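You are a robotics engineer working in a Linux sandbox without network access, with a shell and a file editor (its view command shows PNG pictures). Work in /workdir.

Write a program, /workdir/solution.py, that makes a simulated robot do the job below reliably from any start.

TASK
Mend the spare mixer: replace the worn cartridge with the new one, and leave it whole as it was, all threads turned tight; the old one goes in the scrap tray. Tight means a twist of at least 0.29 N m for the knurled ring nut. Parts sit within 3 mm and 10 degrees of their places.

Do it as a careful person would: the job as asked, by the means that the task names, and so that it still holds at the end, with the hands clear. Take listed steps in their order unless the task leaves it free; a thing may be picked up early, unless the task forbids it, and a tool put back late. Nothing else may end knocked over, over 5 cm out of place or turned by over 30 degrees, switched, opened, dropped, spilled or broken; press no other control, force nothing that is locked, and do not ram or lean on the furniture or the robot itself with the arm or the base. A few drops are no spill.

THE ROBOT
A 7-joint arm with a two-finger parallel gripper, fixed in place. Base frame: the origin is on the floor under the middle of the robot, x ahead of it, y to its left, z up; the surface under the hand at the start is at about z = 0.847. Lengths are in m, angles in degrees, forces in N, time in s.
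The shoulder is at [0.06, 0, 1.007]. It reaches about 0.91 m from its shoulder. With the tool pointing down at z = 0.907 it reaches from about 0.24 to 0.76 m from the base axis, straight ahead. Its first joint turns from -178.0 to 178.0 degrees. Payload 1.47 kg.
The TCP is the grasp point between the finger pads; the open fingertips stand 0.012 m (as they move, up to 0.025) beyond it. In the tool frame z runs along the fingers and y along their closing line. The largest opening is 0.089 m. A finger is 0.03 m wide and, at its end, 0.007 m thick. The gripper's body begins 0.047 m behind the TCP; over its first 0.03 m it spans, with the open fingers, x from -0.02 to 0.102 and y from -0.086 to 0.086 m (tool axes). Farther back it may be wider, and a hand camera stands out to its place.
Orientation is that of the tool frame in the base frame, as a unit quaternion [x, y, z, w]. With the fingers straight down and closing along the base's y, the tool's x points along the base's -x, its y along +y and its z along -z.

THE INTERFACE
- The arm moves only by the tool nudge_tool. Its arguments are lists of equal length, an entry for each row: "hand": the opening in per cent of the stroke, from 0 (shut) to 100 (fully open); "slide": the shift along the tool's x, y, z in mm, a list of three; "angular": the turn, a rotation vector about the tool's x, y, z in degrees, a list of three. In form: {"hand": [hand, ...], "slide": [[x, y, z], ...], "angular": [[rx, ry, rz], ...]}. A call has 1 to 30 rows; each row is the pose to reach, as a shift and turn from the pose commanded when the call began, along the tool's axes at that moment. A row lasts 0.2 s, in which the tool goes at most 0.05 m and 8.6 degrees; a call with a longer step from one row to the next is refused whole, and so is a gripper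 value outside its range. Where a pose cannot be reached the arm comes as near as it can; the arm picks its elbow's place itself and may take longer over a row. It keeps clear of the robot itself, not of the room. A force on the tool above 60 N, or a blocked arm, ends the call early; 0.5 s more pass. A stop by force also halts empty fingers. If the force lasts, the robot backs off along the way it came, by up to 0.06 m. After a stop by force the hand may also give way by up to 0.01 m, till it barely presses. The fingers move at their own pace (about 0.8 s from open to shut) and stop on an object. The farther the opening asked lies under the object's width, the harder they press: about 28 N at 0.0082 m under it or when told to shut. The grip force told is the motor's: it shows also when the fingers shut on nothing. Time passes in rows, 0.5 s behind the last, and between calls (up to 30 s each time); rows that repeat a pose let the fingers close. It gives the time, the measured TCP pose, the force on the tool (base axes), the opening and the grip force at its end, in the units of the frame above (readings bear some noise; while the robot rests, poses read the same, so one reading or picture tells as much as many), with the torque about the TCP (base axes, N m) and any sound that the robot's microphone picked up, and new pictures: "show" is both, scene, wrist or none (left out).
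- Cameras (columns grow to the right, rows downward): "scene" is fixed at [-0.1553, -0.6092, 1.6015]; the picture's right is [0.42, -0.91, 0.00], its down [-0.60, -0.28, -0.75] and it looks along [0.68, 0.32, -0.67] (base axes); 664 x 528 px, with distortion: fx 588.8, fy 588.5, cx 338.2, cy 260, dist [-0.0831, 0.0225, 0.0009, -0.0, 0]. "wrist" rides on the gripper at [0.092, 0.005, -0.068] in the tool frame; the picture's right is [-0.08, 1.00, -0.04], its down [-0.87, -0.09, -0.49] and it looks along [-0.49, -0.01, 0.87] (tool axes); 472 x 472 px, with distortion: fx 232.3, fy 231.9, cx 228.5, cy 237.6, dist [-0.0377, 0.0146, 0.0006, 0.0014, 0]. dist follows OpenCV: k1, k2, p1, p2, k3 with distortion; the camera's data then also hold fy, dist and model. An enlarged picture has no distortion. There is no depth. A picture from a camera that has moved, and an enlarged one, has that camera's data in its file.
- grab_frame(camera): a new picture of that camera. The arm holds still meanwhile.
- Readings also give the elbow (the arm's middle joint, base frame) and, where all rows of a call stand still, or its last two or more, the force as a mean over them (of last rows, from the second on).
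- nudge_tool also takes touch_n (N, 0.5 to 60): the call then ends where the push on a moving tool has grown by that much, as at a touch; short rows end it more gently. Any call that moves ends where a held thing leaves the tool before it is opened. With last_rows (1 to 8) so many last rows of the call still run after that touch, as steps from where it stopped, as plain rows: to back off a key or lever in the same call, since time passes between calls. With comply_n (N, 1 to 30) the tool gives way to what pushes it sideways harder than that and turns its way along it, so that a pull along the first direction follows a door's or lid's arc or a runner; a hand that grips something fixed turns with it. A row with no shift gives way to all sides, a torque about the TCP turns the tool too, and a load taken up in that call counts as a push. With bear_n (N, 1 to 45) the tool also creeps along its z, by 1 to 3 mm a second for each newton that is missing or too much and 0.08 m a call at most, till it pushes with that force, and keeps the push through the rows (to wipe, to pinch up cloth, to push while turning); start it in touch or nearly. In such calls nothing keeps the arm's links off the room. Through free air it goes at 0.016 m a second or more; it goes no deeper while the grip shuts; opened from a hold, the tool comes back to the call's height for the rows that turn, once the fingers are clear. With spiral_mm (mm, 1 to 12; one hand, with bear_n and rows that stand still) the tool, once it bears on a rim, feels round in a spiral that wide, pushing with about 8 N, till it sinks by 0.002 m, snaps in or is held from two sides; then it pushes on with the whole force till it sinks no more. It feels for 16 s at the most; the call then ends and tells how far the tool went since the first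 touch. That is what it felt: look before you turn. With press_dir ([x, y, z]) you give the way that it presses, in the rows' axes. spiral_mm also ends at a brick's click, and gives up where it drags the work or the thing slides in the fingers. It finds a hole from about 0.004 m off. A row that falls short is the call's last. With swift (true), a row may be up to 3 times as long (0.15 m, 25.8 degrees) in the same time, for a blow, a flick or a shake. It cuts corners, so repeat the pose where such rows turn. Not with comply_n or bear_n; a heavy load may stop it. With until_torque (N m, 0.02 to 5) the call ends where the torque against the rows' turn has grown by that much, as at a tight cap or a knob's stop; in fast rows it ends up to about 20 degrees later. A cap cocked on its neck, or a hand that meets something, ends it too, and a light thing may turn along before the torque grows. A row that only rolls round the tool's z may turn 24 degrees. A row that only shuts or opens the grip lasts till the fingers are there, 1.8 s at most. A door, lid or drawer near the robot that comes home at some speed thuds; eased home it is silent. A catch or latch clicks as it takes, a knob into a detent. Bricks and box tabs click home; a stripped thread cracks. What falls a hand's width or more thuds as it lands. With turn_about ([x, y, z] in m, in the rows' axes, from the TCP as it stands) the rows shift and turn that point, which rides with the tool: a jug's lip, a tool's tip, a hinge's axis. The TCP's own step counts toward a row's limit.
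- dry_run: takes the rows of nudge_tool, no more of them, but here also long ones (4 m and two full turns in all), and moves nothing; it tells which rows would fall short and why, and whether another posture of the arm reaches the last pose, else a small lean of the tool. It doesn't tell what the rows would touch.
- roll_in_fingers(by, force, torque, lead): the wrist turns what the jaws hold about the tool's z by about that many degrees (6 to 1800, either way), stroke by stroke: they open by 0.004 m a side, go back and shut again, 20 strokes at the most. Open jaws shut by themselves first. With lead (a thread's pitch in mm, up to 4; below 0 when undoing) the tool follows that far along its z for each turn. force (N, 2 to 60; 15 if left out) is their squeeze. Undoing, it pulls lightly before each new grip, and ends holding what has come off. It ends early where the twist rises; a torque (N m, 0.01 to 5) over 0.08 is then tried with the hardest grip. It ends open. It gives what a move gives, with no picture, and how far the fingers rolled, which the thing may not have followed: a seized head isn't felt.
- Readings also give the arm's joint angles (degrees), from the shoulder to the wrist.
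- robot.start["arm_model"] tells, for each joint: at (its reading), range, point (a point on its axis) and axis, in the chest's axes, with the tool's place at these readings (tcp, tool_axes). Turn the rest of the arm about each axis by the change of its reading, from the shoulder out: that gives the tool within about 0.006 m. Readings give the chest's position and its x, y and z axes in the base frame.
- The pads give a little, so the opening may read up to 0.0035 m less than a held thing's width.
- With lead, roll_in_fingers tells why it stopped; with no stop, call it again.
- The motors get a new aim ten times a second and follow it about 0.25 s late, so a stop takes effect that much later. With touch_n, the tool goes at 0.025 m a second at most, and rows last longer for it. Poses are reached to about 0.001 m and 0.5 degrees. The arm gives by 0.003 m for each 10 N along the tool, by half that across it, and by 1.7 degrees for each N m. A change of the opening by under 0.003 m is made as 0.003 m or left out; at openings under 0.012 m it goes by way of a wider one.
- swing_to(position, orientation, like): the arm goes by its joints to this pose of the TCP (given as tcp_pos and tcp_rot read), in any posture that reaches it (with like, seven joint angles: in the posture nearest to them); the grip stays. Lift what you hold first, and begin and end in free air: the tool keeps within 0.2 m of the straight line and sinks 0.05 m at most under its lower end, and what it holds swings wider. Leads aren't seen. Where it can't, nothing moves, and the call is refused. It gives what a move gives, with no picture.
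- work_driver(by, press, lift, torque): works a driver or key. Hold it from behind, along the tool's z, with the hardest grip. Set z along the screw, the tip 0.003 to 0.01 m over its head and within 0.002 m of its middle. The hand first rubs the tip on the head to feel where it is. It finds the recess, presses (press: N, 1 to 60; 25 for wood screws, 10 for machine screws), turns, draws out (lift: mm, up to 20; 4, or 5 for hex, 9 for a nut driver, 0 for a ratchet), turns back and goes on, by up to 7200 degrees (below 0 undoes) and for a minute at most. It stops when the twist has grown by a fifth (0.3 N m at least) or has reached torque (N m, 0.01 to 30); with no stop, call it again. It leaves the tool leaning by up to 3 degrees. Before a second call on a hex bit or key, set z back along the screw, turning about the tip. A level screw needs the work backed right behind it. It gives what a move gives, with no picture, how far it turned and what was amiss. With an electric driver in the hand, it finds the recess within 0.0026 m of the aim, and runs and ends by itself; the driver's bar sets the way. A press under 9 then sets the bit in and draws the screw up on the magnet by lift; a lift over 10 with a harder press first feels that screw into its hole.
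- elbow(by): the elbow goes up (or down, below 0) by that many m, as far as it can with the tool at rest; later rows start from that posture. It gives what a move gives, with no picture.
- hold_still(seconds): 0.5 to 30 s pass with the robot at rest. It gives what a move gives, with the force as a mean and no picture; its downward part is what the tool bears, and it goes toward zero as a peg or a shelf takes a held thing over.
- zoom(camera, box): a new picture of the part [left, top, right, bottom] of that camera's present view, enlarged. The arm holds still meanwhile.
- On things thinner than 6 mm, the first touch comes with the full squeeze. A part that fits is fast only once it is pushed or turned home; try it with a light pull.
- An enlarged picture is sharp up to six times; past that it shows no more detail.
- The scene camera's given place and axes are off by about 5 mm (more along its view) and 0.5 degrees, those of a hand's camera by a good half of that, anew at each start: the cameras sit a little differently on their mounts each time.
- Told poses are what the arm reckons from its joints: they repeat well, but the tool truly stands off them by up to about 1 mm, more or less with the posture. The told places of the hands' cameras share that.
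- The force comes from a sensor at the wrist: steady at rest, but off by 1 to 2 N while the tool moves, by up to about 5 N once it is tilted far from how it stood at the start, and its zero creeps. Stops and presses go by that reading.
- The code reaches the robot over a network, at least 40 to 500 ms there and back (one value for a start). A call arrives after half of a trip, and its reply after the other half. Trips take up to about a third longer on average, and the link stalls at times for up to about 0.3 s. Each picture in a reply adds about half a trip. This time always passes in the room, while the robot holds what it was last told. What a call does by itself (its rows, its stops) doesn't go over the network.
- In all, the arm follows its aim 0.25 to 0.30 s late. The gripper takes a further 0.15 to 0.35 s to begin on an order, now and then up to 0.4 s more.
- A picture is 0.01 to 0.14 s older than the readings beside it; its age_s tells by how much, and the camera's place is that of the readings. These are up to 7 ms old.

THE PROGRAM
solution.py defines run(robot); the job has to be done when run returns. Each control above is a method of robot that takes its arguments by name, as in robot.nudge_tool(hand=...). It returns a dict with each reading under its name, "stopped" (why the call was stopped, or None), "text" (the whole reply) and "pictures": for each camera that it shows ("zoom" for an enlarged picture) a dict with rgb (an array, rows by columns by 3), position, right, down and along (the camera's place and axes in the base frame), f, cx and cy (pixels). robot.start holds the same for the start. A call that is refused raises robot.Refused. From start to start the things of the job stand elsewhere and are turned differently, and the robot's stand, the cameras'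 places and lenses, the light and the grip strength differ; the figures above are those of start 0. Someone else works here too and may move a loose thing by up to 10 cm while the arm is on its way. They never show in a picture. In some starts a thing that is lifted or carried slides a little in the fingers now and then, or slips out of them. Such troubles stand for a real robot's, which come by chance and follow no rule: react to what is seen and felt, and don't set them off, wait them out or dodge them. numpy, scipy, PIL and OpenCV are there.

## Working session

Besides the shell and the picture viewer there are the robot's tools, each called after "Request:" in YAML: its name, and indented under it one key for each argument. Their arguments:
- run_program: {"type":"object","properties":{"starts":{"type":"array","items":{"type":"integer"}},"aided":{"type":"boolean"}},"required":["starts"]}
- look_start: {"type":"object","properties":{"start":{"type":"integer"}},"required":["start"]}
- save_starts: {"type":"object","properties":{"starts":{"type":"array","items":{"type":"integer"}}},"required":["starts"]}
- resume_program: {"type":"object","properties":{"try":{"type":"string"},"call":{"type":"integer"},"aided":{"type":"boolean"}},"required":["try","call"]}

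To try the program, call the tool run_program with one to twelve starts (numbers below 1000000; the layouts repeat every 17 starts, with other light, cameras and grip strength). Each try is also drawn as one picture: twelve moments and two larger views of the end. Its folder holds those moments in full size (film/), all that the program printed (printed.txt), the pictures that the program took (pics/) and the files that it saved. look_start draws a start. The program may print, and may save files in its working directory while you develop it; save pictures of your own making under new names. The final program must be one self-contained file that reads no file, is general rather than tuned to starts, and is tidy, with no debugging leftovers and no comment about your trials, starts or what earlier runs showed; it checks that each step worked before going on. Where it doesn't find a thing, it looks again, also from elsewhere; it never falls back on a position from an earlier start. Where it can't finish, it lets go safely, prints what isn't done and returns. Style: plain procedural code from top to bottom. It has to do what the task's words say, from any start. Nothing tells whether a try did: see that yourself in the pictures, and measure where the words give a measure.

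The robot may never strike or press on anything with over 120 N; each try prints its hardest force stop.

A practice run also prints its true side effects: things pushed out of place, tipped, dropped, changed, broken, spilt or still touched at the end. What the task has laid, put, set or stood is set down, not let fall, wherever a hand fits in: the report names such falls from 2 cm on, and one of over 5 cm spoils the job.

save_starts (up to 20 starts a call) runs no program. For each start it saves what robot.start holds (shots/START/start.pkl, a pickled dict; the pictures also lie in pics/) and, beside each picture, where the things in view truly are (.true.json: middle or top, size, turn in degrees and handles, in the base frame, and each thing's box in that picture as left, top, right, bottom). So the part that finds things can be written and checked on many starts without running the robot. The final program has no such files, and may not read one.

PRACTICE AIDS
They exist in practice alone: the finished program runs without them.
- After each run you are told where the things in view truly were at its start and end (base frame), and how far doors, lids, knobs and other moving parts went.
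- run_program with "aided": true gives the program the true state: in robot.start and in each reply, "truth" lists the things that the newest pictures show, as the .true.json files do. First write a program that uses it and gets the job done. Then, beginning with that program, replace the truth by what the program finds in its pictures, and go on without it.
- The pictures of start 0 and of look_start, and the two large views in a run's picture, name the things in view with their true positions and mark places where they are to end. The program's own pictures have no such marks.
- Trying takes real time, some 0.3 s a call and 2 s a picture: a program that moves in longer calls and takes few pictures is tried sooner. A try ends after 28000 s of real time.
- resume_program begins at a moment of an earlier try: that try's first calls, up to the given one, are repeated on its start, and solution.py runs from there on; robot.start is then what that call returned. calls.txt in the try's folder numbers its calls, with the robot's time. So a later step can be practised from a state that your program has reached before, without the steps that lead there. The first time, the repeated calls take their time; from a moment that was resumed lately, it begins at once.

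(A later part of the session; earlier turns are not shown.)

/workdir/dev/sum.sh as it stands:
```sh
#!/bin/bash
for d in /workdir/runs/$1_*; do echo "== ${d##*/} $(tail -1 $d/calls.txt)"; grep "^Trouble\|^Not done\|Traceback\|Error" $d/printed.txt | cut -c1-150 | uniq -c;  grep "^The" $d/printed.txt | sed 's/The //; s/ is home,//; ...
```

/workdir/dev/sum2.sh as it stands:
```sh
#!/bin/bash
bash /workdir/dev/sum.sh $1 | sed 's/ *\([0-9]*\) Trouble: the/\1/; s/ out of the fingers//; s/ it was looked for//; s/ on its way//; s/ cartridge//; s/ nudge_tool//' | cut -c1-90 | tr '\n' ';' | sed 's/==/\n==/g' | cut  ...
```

Request:
run_program:
  starts: [137,138,139,144,145,146,147,148,149,150,151,152]

```text
start 137: the program ran to its end; ended at 1431 s after 738 calls; force stops 0; side effects: none; picture: runs/023_start137/film.png
truly, at the start (base frame, m): new cartridge middle [0.311, -0.323, 0.863], turned 138.0 degrees; chrome shroud middle [0.453, -0.4, 0.936], turned -140.0 degrees; mixer lever middle [0.434, -0.377, 0.973], turned -140.0 degrees; scrap tray top [0.271, -0.539, 0.835], turned -129.0 degrees; cream cleanser middle [0.186, -0.352, 0.942], turned -12.0 degrees; mini lotion middle [0.421, -0.165, 0.879], turned 31.0 degrees
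truly, at the end (base frame, m): new cartridge middle [0.452, -0.398, 0.944], turned -140.0 degrees; knurled ring nut middle [0.453, -0.4, 0.935], turned -134.0 degrees; chrome shroud middle [0.453, -0.4, 0.936], turned -140.0 degrees; mixer lever middle [0.435, -0.376, 0.973], turned -142.0 degrees; worn cartridge middle [0.258, -0.524, 0.867], turned 135.0 degrees; scrap tray top [0.271, -0.539, 0.835], turned -129.0 degrees; cream cleanser middle [0.186, -0.352, 0.942], turned -12.0 degrees; toothbrush cup middle [0.626, -0.31, 0.883], turned 65.0 degrees; mini lotion middle [0.421, -0.165, 0.879], turned 31.0 degrees; leaflet middle [0.608, -0.611, 0.973], turned -156.0 degrees; scrap tray middle [0.271, -0.539, 0.844], turned -129.0 degrees

start 138: the program ran to its end; ended at 929 s after 537 calls; force stops 0; side effects: none; picture: runs/023_start138/film.png
truly, at the start (base frame, m): new cartridge middle [0.248, -0.48, 0.793], turned 89.0 degrees; chrome shroud middle [0.427, -0.522, 0.873], turned -149.0 degrees; mixer lever middle [0.411, -0.495, 0.913], turned -149.0 degrees; scrap tray top [0.242, -0.648, 0.762], turned 84.0 degrees; bath salt box middle [0.003, -0.469, 0.81], turned -159.0 degrees; deodorant can middle [0.019, -0.677, 0.845], turned 86.0 degrees; scrap tray middle [0.242, -0.648, 0.771], turned 84.0 degrees
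truly, at the end (base frame, m): new cartridge middle [0.426, -0.52, 0.881], turned -149.0 degrees; knurled ring nut middle [0.427, -0.522, 0.871], turned 38.0 degrees; chrome shroud middle [0.427, -0.522, 0.873], turned -148.0 degrees; mixer lever middle [0.411, -0.495, 0.913], turned -148.0 degrees; worn cartridge middle [0.236, -0.642, 0.797], turned -165.0 degrees; scrap tray top [0.242, -0.648, 0.762], turned 84.0 degrees; mini shower gel middle [0.459, -0.348, 0.805], turned 108.0 degrees; scrap tray middle [0.242, -0.648, 0.771], turned 84.0 degrees; leaflet middle [0.46, -0.864, 0.896], turned -158.0 degrees

start 139: the program ran to its end; ended at 1506 s after 787 calls; force stops 0; side effects: none; picture: runs/023_start139/film.png
truly, at the start (base frame, m): new cartridge middle [0.426, 0.553, 0.753], turned 156.0 degrees; chrome shroud middle [0.297, 0.622, 0.828], turned -36.0 degrees; mixer lever middle [0.28, 0.599, 0.865], turned -36.0 degrees; scrap tray top [0.496, 0.452, 0.725], turned 80.0 degrees
truly, at the end (base frame, m): new cartridge middle [0.296, 0.621, 0.835], turned -37.0 degrees; knurled ring nut middle [0.297, 0.622, 0.826], turned -114.0 degrees; chrome shroud middle [0.297, 0.622, 0.828], turned -36.0 degrees; mixer lever middle [0.279, 0.599, 0.865], turned -37.0 degrees; worn cartridge middle [0.495, 0.454, 0.757], turned -164.0 degrees; scrap tray top [0.496, 0.452, 0.725], turned 80.0 degrees; leaflet middle [0.47, 0.824, 0.849], turned -30.0 degrees; scrap tray middle [0.496, 0.452, 0.734], turned 80.0 degrees

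start 144: the program ran to its end; ended at 947 s after 596 calls; force stops 0; side effects: none; picture: runs/023_start144/film.png
truly, at the start (base frame, m): new cartridge middle [0.44, -0.384, 0.691], turned 118.0 degrees; chrome shroud middle [0.597, -0.239, 0.755], turned -128.0 degrees; mixer lever middle [0.576, -0.222, 0.787], turned -128.0 degrees; scrap tray top [0.385, -0.464, 0.668], turned -141.0 degrees; cotton ball jar middle [0.361, -0.145, 0.734], turned -74.0 degrees
truly, at the end (base frame, m): new cartridge middle [0.596, -0.238, 0.761], turned -128.0 degrees; knurled ring nut middle [0.597, -0.239, 0.753], turned -162.0 degrees; chrome shroud middle [0.597, -0.239, 0.755], turned -128.0 degrees; mixer lever middle [0.576, -0.222, 0.787], turned -128.0 degrees; worn cartridge middle [0.386, -0.461, 0.695], turned 165.0 degrees; scrap tray top [0.385, -0.464, 0.668], turned -141.0 degrees; leaflet middle [0.799, -0.403, 0.796], turned -120.0 degrees; cotton ball jar middle [0.361, -0.145, 0.734], turned -74.0 degrees; toothpaste tube middle [0.884, -0.054, 0.744], turned -120.0 degrees

start 145: the program ran to its end; ended at 1263 s after 797 calls; force stops 0; side effects: none; picture: runs/023_start145/film.png
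truly, at the start (base frame, m): new cartridge middle [0.477, -0.42, 0.724], turned -154.0 degrees; chrome shroud middle [0.64, -0.34, 0.787], turned -131.0 degrees; mixer lever middle [0.619, -0.322, 0.819], turned -131.0 degrees; scrap tray top [0.46, -0.557, 0.7], turned -108.0 degrees; scrap tray middle [0.46, -0.557, 0.708], turned -108.0 degrees
truly, at the end (base frame, m): new cartridge middle [0.639, -0.339, 0.794], turned -132.0 degrees; knurled ring nut middle [0.64, -0.34, 0.786], turned 100.0 degrees; chrome shroud middle [0.64, -0.34, 0.787], turned -129.0 degrees; mixer lever middle [0.619, -0.322, 0.819], turned -131.0 degrees; worn cartridge middle [0.451, -0.542, 0.728], turned -164.0 degrees; scrap tray top [0.46, -0.557, 0.7], turned -108.0 degrees; leaflet middle [0.87, -0.42, 0.811], turned -123.0 degrees; scrap tray middle [0.46, -0.557, 0.708], turned -108.0 degrees

start 146: the program ran to its end; ended at 938 s after 569 calls; force stops 0; side effects: none; picture: runs/023_start146/film.png
truly, at the start (base frame, m): new cartridge middle [0.427, -0.373, 0.725], turned -148.0 degrees; chrome shroud middle [0.569, -0.275, 0.799], turned -127.0 degrees; mixer lever middle [0.546, -0.258, 0.835], turned -127.0 degrees; scrap tray top [0.516, -0.507, 0.697], turned -134.0 degrees; hand cream tube middle [0.294, -0.252, 0.768], turned 34.0 degrees
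truly, at the end (base frame, m): new cartridge middle [0.568, -0.274, 0.806], turned -127.0 degrees; knurled ring nut middle [0.569, -0.275, 0.797], turned 131.0 degrees; chrome shroud middle [0.569, -0.275, 0.799], turned -127.0 degrees; mixer lever middle [0.546, -0.257, 0.835], turned -127.0 degrees; worn cartridge middle [0.5, -0.492, 0.729], turned -72.0 degrees; scrap tray top [0.516, -0.507, 0.697], turned -134.0 degrees; hand cream tube middle [0.294, -0.252, 0.768], turned 34.0 degrees; scrap tray middle [0.516, -0.507, 0.706], turned -134.0 degrees

start 147: the program ran to its end; ended at 905 s after 576 calls; force stops 0; side effects: none; picture: runs/023_start147/film.png
truly, at the start (base frame, m): new cartridge middle [0.536, -0.388, 0.847], turned -156.0 degrees; chrome shroud middle [0.579, -0.227, 0.922], turned -124.0 degrees; mixer lever middle [0.555, -0.211, 0.96], turned -124.0 degrees; scrap tray top [0.445, -0.465, 0.819], turned -9.0 degrees; cream cleanser middle [0.626, -0.054, 0.929], turned -73.0 degrees
truly, at the end (base frame, m): new cartridge middle [0.578, -0.226, 0.93], turned -124.0 degrees; chrome shroud middle [0.579, -0.227, 0.922], turned -124.0 degrees; mixer lever middle [0.555, -0.211, 0.96], turned -124.0 degrees; worn cartridge middle [0.445, -0.465, 0.852], turned -105.0 degrees; scrap tray top [0.445, -0.465, 0.819], turned -9.0 degrees; cream cleanser middle [0.626, -0.054, 0.929], turned -73.0 degrees; leaflet middle [0.781, -0.493, 0.964], turned -108.0 degrees

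start 148: the program ran to its end; ended at 1102 s after 596 calls; force stops 0; side effects: none; picture: runs/023_start148/film.png
truly, at the start (base frame, m): new cartridge middle [0.558, -0.402, 0.844], turned 65.0 degrees; chrome shroud middle [0.527, -0.326, 0.923], turned -140.0 degrees; mixer lever middle [0.507, -0.302, 0.963], turned -140.0 degrees; scrap tray top [0.352, -0.416, 0.815], turned 101.0 degrees
truly, at the end (base frame, m): new cartridge middle [0.526, -0.324, 0.931], turned -140.0 degrees; knurled ring nut middle [0.527, -0.326, 0.921], turned -92.0 degrees; chrome shroud middle [0.527, -0.326, 0.923], turned -58.0 degrees; mixer lever middle [0.507, -0.302, 0.963], turned -140.0 degrees; worn cartridge middle [0.351, -0.416, 0.849], turned -165.0 degrees; scrap tray top [0.352, -0.417, 0.815], turned 101.0 degrees

start 149: the program ran to its end; ended at 833 s after 522 calls; force stops 0; side effects: none; picture: runs/023_start149/film.png
truly, at the start (base frame, m): new cartridge middle [0.149, -0.604, 0.798], turned 136.0 degrees; chrome shroud middle [0.232, -0.515, 0.868], turned -168.0 degrees; mixer lever middle [0.226, -0.489, 0.902], turned -168.0 degrees; scrap tray top [0.03, -0.629, 0.772], turned 148.0 degrees; deodorant can middle [-0.181, -0.461, 0.854], turned 28.0 degrees
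truly, at the end (base frame, m): new cartridge middle [0.232, -0.514, 0.875], turned -167.0 degrees; knurled ring nut middle [0.232, -0.515, 0.866], turned -154.0 degrees; chrome shroud middle [0.232, -0.515, 0.868], turned -167.0 degrees; mixer lever middle [0.227, -0.489, 0.902], turned -168.0 degrees; worn cartridge middle [0.031, -0.625, 0.802], turned -179.0 degrees; scrap tray top [0.03, -0.629, 0.772], turned 148.0 degrees

start 150: the program ran to its end; ended at 830 s after 516 calls; force stops 1, the hardest at 186 N; side effects: none; picture: runs/023_start150/film.png
truly, at the start (base frame, m): new cartridge middle [0.303, -0.436, 0.668], turned 33.0 degrees; chrome shroud middle [0.465, -0.386, 0.73], turned -138.0 degrees; mixer lever middle [0.446, -0.366, 0.761], turned -138.0 degrees; scrap tray top [0.348, -0.575, 0.645], turned 153.0 degrees; soap refill bottle middle [0.3, -0.239, 0.734], turned 25.0 degrees; toothpaste tube middle [0.178, -0.393, 0.717], turned 139.0 degrees; scrap tray middle [0.348, -0.575, 0.652], turned 153.0 degrees
truly, at the end (base frame, m): new cartridge middle [0.464, -0.385, 0.736], turned -138.0 degrees; knurled ring nut middle [0.465, -0.386, 0.728], turned -87.0 degrees; chrome shroud middle [0.465, -0.386, 0.73], turned -137.0 degrees; mixer lever middle [0.446, -0.366, 0.761], turned -137.0 degrees; worn cartridge middle [0.338, -0.556, 0.671], turned 60.0 degrees; scrap tray top [0.349, -0.575, 0.645], turned 153.0 degrees; soap refill bottle middle [0.3, -0.239, 0.734], turned 25.0 degrees; scrap tray middle [0.349, -0.575, 0.652], turned 153.0 degrees; toothpaste tube middle [0.178, -0.393, 0.717], turned 139.0 degrees; leaflet middle [0.598, -0.705, 0.761], turned -125.0 degrees

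start 151: the program ran to its end; ended at 1316 s after 725 calls; force stops 0; side effects: none; picture: runs/023_start151/film.png
truly, at the start (base frame, m): new cartridge middle [0.492, -0.395, 0.756], turned -79.0 degrees; chrome shroud middle [0.622, -0.32, 0.831], turned -136.0 degrees; mixer lever middle [0.602, -0.299, 0.868], turned -136.0 degrees; scrap tray top [0.433, -0.532, 0.727], turned -132.0 degrees; soap refill bottle middle [0.434, -0.231, 0.83], turned 76.0 degrees
truly, at the end (base frame, m): new cartridge middle [0.621, -0.318, 0.839], turned -136.0 degrees; chrome shroud middle [0.622, -0.32, 0.831], turned -135.0 degrees; mixer lever middle [0.602, -0.299, 0.868], turned -136.0 degrees; worn cartridge middle [0.434, -0.535, 0.76], turned 45.0 degrees; scrap tray top [0.434, -0.533, 0.727], turned -132.0 degrees; soap refill bottle middle [0.434, -0.231, 0.83], turned 76.0 degrees; leaflet middle [0.837, -0.381, 0.851], turned -134.0 degrees

start 152: the program ran to its end; ended at 921 s after 577 calls; force stops 0; side effects: none; picture: runs/023_start152/film.png
truly, at the start (base frame, m): new cartridge middle [0.451, -0.575, 0.622], turned 133.0 degrees; chrome shroud middle [0.52, -0.422, 0.683], turned -135.0 degrees; mixer lever middle [0.501, -0.402, 0.714], turned -135.0 degrees; scrap tray top [0.271, -0.568, 0.598], turned 102.0 degrees; cotton ball jar middle [0.345, -0.264, 0.661], turned 87.0 degrees; toothbrush cup middle [0.186, -0.359, 0.641], turned -115.0 degrees
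truly, at the end (base frame, m): new cartridge middle [0.519, -0.421, 0.69], turned -134.0 degrees; knurled ring nut middle [0.52, -0.422, 0.682], turned -39.0 degrees; chrome shroud middle [0.52, -0.422, 0.683], turned -89.0 degrees; mixer lever middle [0.501, -0.402, 0.714], turned -136.0 degrees; worn cartridge middle [0.27, -0.565, 0.625], turned -164.0 degrees; scrap tray top [0.271, -0.568, 0.598], turned 102.0 degrees; cotton ball jar middle [0.345, -0.264, 0.661], turned 87.0 degrees; leaflet middle [0.719, -0.632, 0.716], turned -124.0 degrees
```

```bash
cd /workdir && bash dev/sum2.sh 023 2>&1 | head -100; ls runs | tail -15
```

```text
== 023_start137 738 1430.9 s;new -0.3|nut 0.4 N m, +0.3|shroud -0.1|lever +0.0|mixer is mended.|;
== 023_start138 537 929.4 s;new +0.2|nut 0.4 N m, -0.3|shroud +0.2|lever +0.1|mixer is mended.|;
== 023_start139 787 1505.5 s;1 part is not between the fingers.;1 nut is not where.;1 hand met something.;new +0.1|nut 0.4 N m, +0.1|shroud -0.1|lever +0.1|mixer is mended.|;
== 023_start144 596 946.7 s;new +0.4|nut 0.4 N m, -0.6|shroud +0.4|lever +0.3|mixer is mended.|;
== 023_start145 797 1262.6 s;new +0.3|nut 0.4 N m, -0.1|shroud +0.0|lever +0.0|mixer is mended.|;
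== 023_start146 569 938.0 s;new +0.3|nut 0.4 N m, +0.0|shroud +0.0|lever +0.3|mixer is mended.|;
== 023_start147 576 905.4 s;new -0.2|nut 0.4 N m, -0.2|shroud +0.1|lever +0.0|mixer is mended.|;
== 023_start148 596 1102.2 s;1 views are not centred on the mixer.;1 shroud slipped.;new +0.4|nut 0.4 N m, -0.3|shroud +0.0|lever +0.0|mixer is mended.|;
== 023_start149 522 832.7 s;new -0.2|nut 0.4 N m, -0.3|shroud +0.1|lever +0.1|mixer is mended.|;
== 023_start150 516 830.1 s;new +0.1|nut 0.4 N m, -0.7|shroud +0.5|lever +0.0|mixer is mended.|;
== 023_start151 725 1315.6 s;1 part is not between the fingers.;1 nut is not where.;new -0.2|nut 0.4 N m, -0.4|shroud +0.0|lever +0.3|mixer is mended.|;
== 023_start152 577 921.1 s;1 views are not centred on the mixer.;1 shroud is not where.;new -0.2|nut 0.4 N m, +0.0|shroud -0.1|lever -0.2|mixer is mended.|;

022_start122
022_start123
022_start124
023_start137
023_start138
023_start139
023_start144
023_start145
023_start146
023_start147
023_start148
023_start149
023_start150
023_start151
023_start152
```

```bash
cd /workdir && cat dev/pr.sh; bash dev/pr.sh 023_start150 | grep -n -i "limit\|stop" | head -60; ls runs/023_start150
```

```text
#!/bin/bash
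d=$(ls -d /workdir/runs/* | tail -1); [ -n "$1" ] && d=$(ls -d /workdir/runs/$1*)
echo $d; grep -v "^\[{\|^{" $d/printed.txt | sed "s/joints allow a turn about the tool's z of: \[[^]]*\]//; s/the force on the tool changed by as much as was asked; the commanded pose now lies on the row's line, as far along as the tool got/TOUCH/g" | cut -c1-${2:-260}
28:  ! stopped in row 7: TOUCH t146 p[ 532.8 -231.9  668.7] w-30 l-0 F[0.4 0.4 0.2] g40.3 j-25
33:  ! stopped in row 17: the force on the tool passed its limit at 186 N (the readings are from  t188 p[ 468.2 -384.7  767.2] w4 l-0 F[-3.3  5.8 36.3] g24.7 j-21
44:  ! stopped in row 7: TOUCH t217 p[ 471.9 -156.   669.3] w30 l-0 F[0.4 0.1 0.6] g44.7 j-21
60:  ! stopped in row 7: TOUCH t341 p[ 563.1 -126.2  669.7] w-0 l-1 F[ 0.7 -0.2  0.4] g39.3 j-29
78:  ! stopped in row 8: TOUCH t403 p[ 337.3 -555.9  698. ] w146 l0 F[ 0.5 -0.1  0.7] g17.7 j-1
90:  ! stopped in row 13: TOUCH t497 p[ 465.1 -385.7  761.8] w155 l-1 F[ 1.  -0.4  1.1] g17.2 j-11
104:  ! stopped in row 17: TOUCH t578 p[ 466.4 -386.4  751.4] w4 l0 F[ 0.7 -0.4  0.5] g39.3 j-29
109:  ! stopped in row 17: the torque grew by the amount asked; the commanded pose is now the meas t652 p[ 465.8 -385.4  747.3] w27 l-0 F[-0.8  0.3  3.2] g39.5 j-26
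118:  ! stopped in row 19: TOUCH t730 p[ 466.3 -386.5  747.3] w4 l0 F[0.7 0.  0.6] g44.7 j-28
132:  ! stopped in row 10: TOUCH t792 p[ 466.3 -387.2  775.4] w34 l-0 F[0.6 0.  0.5] g40.0 j-23
calls.txt
film
film.png
map1.png
map2.png
map3.png
map4.png
meta2.pkl
pics
printed.txt
solution.py
```

```bash
cd /workdir && bash dev/pr.sh 023_start150 420 | sed -n 1,50p; grep -n "186" runs/023_start150/printed.txt | cut -c1-900; cat dev/dbg.py
```

```text
/workdir/runs/023_start150
swing([0.4527, -54.4314, 1.0028, 0.0, 0.0]) = True t4 p[ 323.4 -368.5 1002.7] w0 l0 F[0.2 0.1 0.1] g88.9 j7 
>persist(find_mixer)
  swing([0.4296, -80.5879, 0.9533, 45.0, 0.0]) = True t26 p[ 130.7 -424.1  953.5] w45 l0 F[ 0.2 -0.1  0.2] g88.9 j6 
 survey() = None t29 p[ 200.9 -297.3  953.7] w140 l-0 F[ 0.1 -0.1  0.2] g88.9 j-18 
 fit_mixer(list, [0.4767, -0.3922, 0.5933]) = <p[ 467.8 -386.4  640. ] yaw132.4 tilt0.0 sc0.74> t29 p[ 200.9 -297.3  953.7] w140 l-0 F[ 0.1 -0.1  0.2] g88.9 j-18 
 fit_mixer(list, [0.5217, -0.4772, 0.4883]) = <p[ 553.5 -465.2  507.8] yaw-138.0 tilt0.0 sc0.20> t29 p[ 200.9 -297.3  953.7] w140 l-0 F[ 0.1 -0.1  0.2] g88.9 j-18 
 fit_mixer(list, [0.4667, -0.2872, 0.7283]) = <p[ 479.8 -347.7  675.1] yaw42.3 tilt0.0 sc0.34> t29 p[ 200.9 -297.3  953.7] w140 l-0 F[ 0.1 -0.1  0.2] g88.9 j-18 
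 adopt(<p[ 467.8 -386.4  640. ] yaw132.4 tilt0.0 sc0.74>, [-0.003, 0.0004, 0.003, -0.001, 0.006, 0.0022]) = None t29 p[ 200.9 -297.3  953.7] w140 l-0 F[ 0.1 -0.1  0.2] g88.9 j-18 s[95.9 84.2]
 adopt(<p[ 467.2 -386.3  642.6] yaw132.6 tilt0.0 sc0.79>, [-0.0017, -0.0004, -0.0016, -0.0029, 0.0027, -0.001]) = None t71 p[ 472.4 -387.1  864.7] w-88 l-0 F[0.4 0.2 0.1] g88.9 j-42 s[95.8 83.8]
>persist(gauge_mixer)
 feel_top(lever) = 0.7703 t90 p[ 466.8 -386.5  830.3] w3 l-0 F[ 0.1  0.2 -0.1] g0.0 j-28 
 adopt(<p[ 467.2 -386.3  642.7] yaw132.6 tilt0.0 sc0.79>, [0.0, 0.0001, -0.0001, 0.0, 0.0, 0.0]) = None t90 p[ 466.8 -386.5  830.3] w3 l-0 F[ 0.1  0.2 -0.1] g0.0 j-28 s[95.8 83.8]
>persist(find, new cartridge)
 likely_places(new cartridge) = [[0.3022, -0.4263, 0.6427]] t90 p[ 466.8 -386.5  830.3] w3 l-0 F[ 0.1  0.2 -0.1] g0.0 j-28 
 inspect(new cartridge, [0.3022, -0.4263, 0.6427]) = <p[ 303.7 -434.9  642.8] yaw-56.9 tilt0.0 sc0.93> t101 p[ 317.8 -447.7  791. ] w-15 l0 F[0.2 0.1 0.1] g69.7 j-19 
>persist(take_off, lever)
 feel_top(lever) = 0.7702 t119 p[ 467.1 -386.7  829.7] w4 l0 F[ 0.2  0.2 -0.2] g0.0 j-22 
  best_grip(<p[ 467.2 -386.3  746.9] yaw132.6 tilt0.0 sc0.79>) = ([0.5613, -43.4915, 0.7734, 3.9557, 0.0],0.0404,[0.0, 0.0, 1.0]) t119 p[ 467.1 -386.7  829.7] w4 l0 F[ 0.2  0.2 -0.2] g0.0 j-22 
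    step leve  t134 p[ 466.5 -386.3  773.3] w4 l0 F[ 2.7 -4.1 -6. ] g40.3 j-19 [-6.  3.  1.]
    step leve  t135 p[ 466.5 -386.3  773.3] w4 l-0 F[  2.9  -3.8 -10.2] g40.3 j-19 [-13.  -4.   1.]
    step leve  t136 p[ 466.5 -386.3  773.3] w4 l-0 F[  5.3  -6.  -15.8] g40.3 j-19 [-17.  -3.   2.]
    step leve  t137 p[ 468.  -387.6  785.8] w4 l0 F[ 0.1  0.2 -1. ] g40.3 j-19 [-4.  3.  0.]
   ! heard: pop t137 p[ 468.  -387.6  785.8] w4 l0 F[ 0.1  0.2 -1. ] g40.3 j-19
  pull(0.7808, [0.41, 0.17, 0.31]) = True t137 p[ 468.  -387.6  785.8] w4 l0 F[ 0.1  0.2 -1. ] g40.3 j-19 
 grasp(lever) = True t139 p[ 467.6 -387.8  818.1] w4 l-0 F[ 0.4  0.1 -1.4] g40.3 j-20 
  weigh_up() = True t142 p[ 532.5 -231.2  703.3] w-30 l-0 F[ 0.4  0.2 -1.4] g40.3 j-27 <p[ -0.2   0.  -26.7] yaw179.8 tilt0.3 sc0.83>
  ! stopped in row 7: TOUCH t146 p[ 532.8 -231.9  668.7] w-30 l-0 F[0.4 0.4 0.2] g40.3 j-25
 set_down([0.5322, -0.2313, 0.6427], 3.9036) = None t150 p[ 531.9 -231.7  740.7] w-30 l-0 F[0.1 0.2 0.1] g60.3 j-29 
>persist(centre_on_shroud)
 centre_on_shroud() = None t174 p[ 466.1 -386.3  746.1] w-41 l-0 F[0.3 0.2 0.1] g61.1 j-27 
>persist(take_off, shroud)
  ! stopped in row 17: the force on the tool passed its limit at 186 N (the readings are from  t188 p[ 468.2 -384.7  767.2] w4 l-0 F[-3.3  5.8 36.3] g24.7 j-21
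 feel_top(shroud) = 0.7427 t189 p[ 464.2 -386.8  802. ] w4 l0 F[0.1 0.3 0.1] g24.4 j-21 
  best_grip(<p[ 466.1 -386.2  719.2] yaw132.6 tilt0.0 sc0.79>) = ([0.5604, -43.5609, 0.7457, 3.8862, 0.0],0.0452,[0.0, 0.0, 1.0]) t189 p[ 464.2 -386.8  802. ] w4 l0 F[0.1 0.3 0.1] g24.4 j-21 
    step shro  t203 p[ 466.7 -385.9  746. ] w4 l-0 F[ 4.5 -1.6 -5.7] g44.7 j-19 [ 19. -58. -22.]
    step shro  t205 p[ 466.2 -386.5  751.3] w4 l-0 F[ 1.   0.  -2.3] g44.7 j-19 [-2.  3.  0.]
   ! heard: pop t205 p[ 466.2 -386.5  751.3] w4 l-0 F[ 1.   0.  -2.3] g44.7 j-19
    step shro  t206 p[ 466.4 -386.2  754.3] w4 l-0 F[-0.   0.4 -0.2] g44.7 j-19 [-1.  3.  0.]
    step shro  t207 p[ 466.6 -386.2  757.3] w4 l-0 F[ 0.2  0.2 -0.1] g44.7 j-19 [-2.  3. -1.]
  pull(0.7550, [0.35, 0.16, 0.18]) = True t207 p[ 466.6 -386.2  757.3] w4 l-0 F[ 0.2  0.2 -0.1] g44.7 j-19 
 grasp(shroud) = True t209 p[ 466.7 -386.3  819. ] w4 l-0 F[ 0.3  0.  -0.3] g44.7 j-22 
  weigh_up() = True t213 p[ 472.1 -156.9  703.8] w30 l-0 F[ 0.2  0.1 -0.3] g44.7 j-26 <p[  0.8  -0.  -27.1] yaw-179.8 tilt0.2 sc0.97>
  ! stopped in row 7: TOUCH t217 p[ 471.9 -156.   669.3] w30 l-0 F[0.4 0.1 0.6] g44.7 j-21
 set_down([0.4722, -0.1563, 0.6427], -50.7646) = None t221 p[ 471.8 -155.5  740.1] w30 l-0 F[ 0.3  0.  -0.1] g65.3 j-28 
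>persist(take_off, nut)
 feel_top(nut) = 0.7394 t237 p[ 466.2 -385.3  797.1] w4 l0 F[0.2 0.1 0.4] g23.7 j-21 
  free_arc() = (-120,120) t237 p[ 466.2 -385.3  797.1] w4 l0 F[0.2 0.1 0.4] g23.7 j-21 
  !  t256 p[ 466.1 -385.9  746.3] w-120 l-0 F[ 3.3  0.8 -8.5] g39.3 j-40
  !  t273 p[ 466.1 -385.6  747.3] w-120 l0 F[ 3.3  0.6 -8.3] g38.7 j-41
32:  ! stopped in row 17: the force on the tool passed its limit at 186 N (the readings are from  t188 p[ 468.2 -384.7  767.2] w4 l-0 F[-3.3  5.8 36.3] g24.7 j-21
100:  best_grip(<p[ 562.9 -126.8  642.4] yaw166.2 tilt0.0 sc0.96>) = ([0.5186, -14.1528, 0.6689, -0.3754, 0.0],0.0388,[0.0, 0.0, 1.0]) t549 p[ 567.1 -130.6  756.6] w1 l0 F[ 0.4 -0.1  0.5] g70.5 j-40 


# ======== debugging wrapper (dev only)
import pickle, time, traceback
np.set_printoptions(precision=1, suppress=True, linewidth=200)
META=[]; DEPTH=[0]; TAG=['']
def state():
    r=arm.reply; s=stance_now()
    return f"t{r['t']:.0f} p{np.array(r['tcp_pos'])*1000} w{s[3]:.0f} l{s[4]:.0f} F{force()} g{r['finger_gap']*1000:.1f} j{r['joint angles'][0]-s[1]:.0f}"
def short(x):
    if isinstance(x,dict) and 'p' in x: return f"<p{x['p']*1000} yaw{yaw_of(x):.1f} tilt{np.degrees(np.arccos(np.clip(x['R'][2,2],-1,1))):.1f} sc{x.get('score',0):.2f}>"
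    if isinstance(x,np.ndarray): return str(np.round(x,4).tolist()) if x.size<8 else 'arr'
    if isinstance(x,tuple): return '('+','.join(short(y) for y in x)+')'
    if isinstance(x,list): return '['+','.join(short(y) for y in x)+']' if len(x)<5 and all(isinstance(y,np.ndarray) for y in x) else 'list'
    if callable(x): return x.__name__
    return f"{x:.4f}" if isinstance(x,float) else str(x)
def traced(fn):
    def w(*a,**k):
        pad=' '*DEPTH[0]; head=f"{fn.__name__}({', '.join(short(x) for x in a)})"; old=TAG[0]; TAG[0]=head
        if fn.__name__ in LOUD: print(pad+'>'+head)
        DEPTH[0]+=1
        try: out=fn(*a,**k)
        finally: DEPTH[0]-=1; TAG[0]=old
        if fn.__name__ not in LOUD: print(pad+head,'=',short(out),state(),short(arm.load) if fn.__name__=='weigh_up' else f"s{site.stand['scale']*100}" if fn.__name__=='adopt' else '')
        return out
    w.__name__=fn.__name__
    return w
LOUD={'persist'}
for _n in 'swing survey fit_mixer adopt inspect likely_places best_grip feel_top centre_on_shroud weigh_up grasp set_down put_on persist free_arc unscrew push pull ease tighten'.split():
    if _n in globals(): globals()[_n]=traced(globals()[_n])
_send=send
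def send(s,t=None,**k):
    try: return _send(s,t,**k)
    finally:
        r=arm.reply; ex=[l for l in r['text'].split('\n') if l.startswith(('heard','stopped')) or 'short' in l]
        txt=' | '.join(ex).replace("the force on the tool changed by as much as was asked; the commanded pose now lies on the row's line, as far along as the tool got","TOUCH")
        if 'pull' in TAG[0] and arm.load: print('    step',arm.load['name'][:4],'' if t is None else t[-1][2],state(),np.array(r['moment'])*100)
        if (ex and not ('TOUCH' in txt and 'heard' not in txt and 'feel_top' in TAG[0])) or np.linalg.norm(force())>8 and ('pull' not in TAG[0] and 'push' not in TAG[0] and 'ease' not in TAG[0] or np.linalg.norm(force())>50): print(' '*DEPTH[0]+'!',txt[:90],state())
_as_view=as_view; TRUTH=[None]
def as_view(p):
    META.append(dict(tag=TAG[0],pic={k:v for k,v in p.items() if k!='rgb'},sum=int(p['rgb'].sum()),mount=arm.mount.copy(),pose=hand_pose(),stand=getattr(site,'stand',None),tray=getattr(site,'tray',None),parts=dict(getattr(site,'parts',{})),load=arm.load,truth=TRUTH[0]))
    return _as_view(p)
_draw_map=draw_map; NM=[0]
def draw_map():
    _draw_map(); raw=site.heights.copy(); NM[0]+=1
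    cv2.imwrite(f'map{NM[0]}.png',cv2.applyColorMap(np.uint8(np.hstack([raw,obstacles()[...,0]])/0.33*255),cv2.COLORMAP_TURBO))
class Spy:
    def __init__(s,r): s.r=r; s.start=r.start; s.Refused=r.Refused
    def __getattr__(s,n):
        def f(**k):
            o=getattr(s.r,n)(**k)
            if n=='elbow': print('    elbow')
            if o.get('truth'):
                TRUTH[0]=o['truth']
                if 'inspect' in TAG[0] and not ('inspect' in META[-1]['tag'] and META[-1]['tag']==TAG[0]):
                    key=TAG[0][8:].split(',')[0]
                    print(' '*DEPTH[0]+'truth',[(t.get('centre'),t.get('yaw'),t.get('tilt')) for t in o['truth'] if key in t['name']])
            return o
        return f
_run=run
def run(robot):
    try: _run(Spy(robot))
    except Exception: traceback.print_exc(file=__import__('sys').stdout)
    pickle.dump(META,open('meta2.pkl','wb'))
    print('cpu',time.process_time()); print(' '*3000)
```

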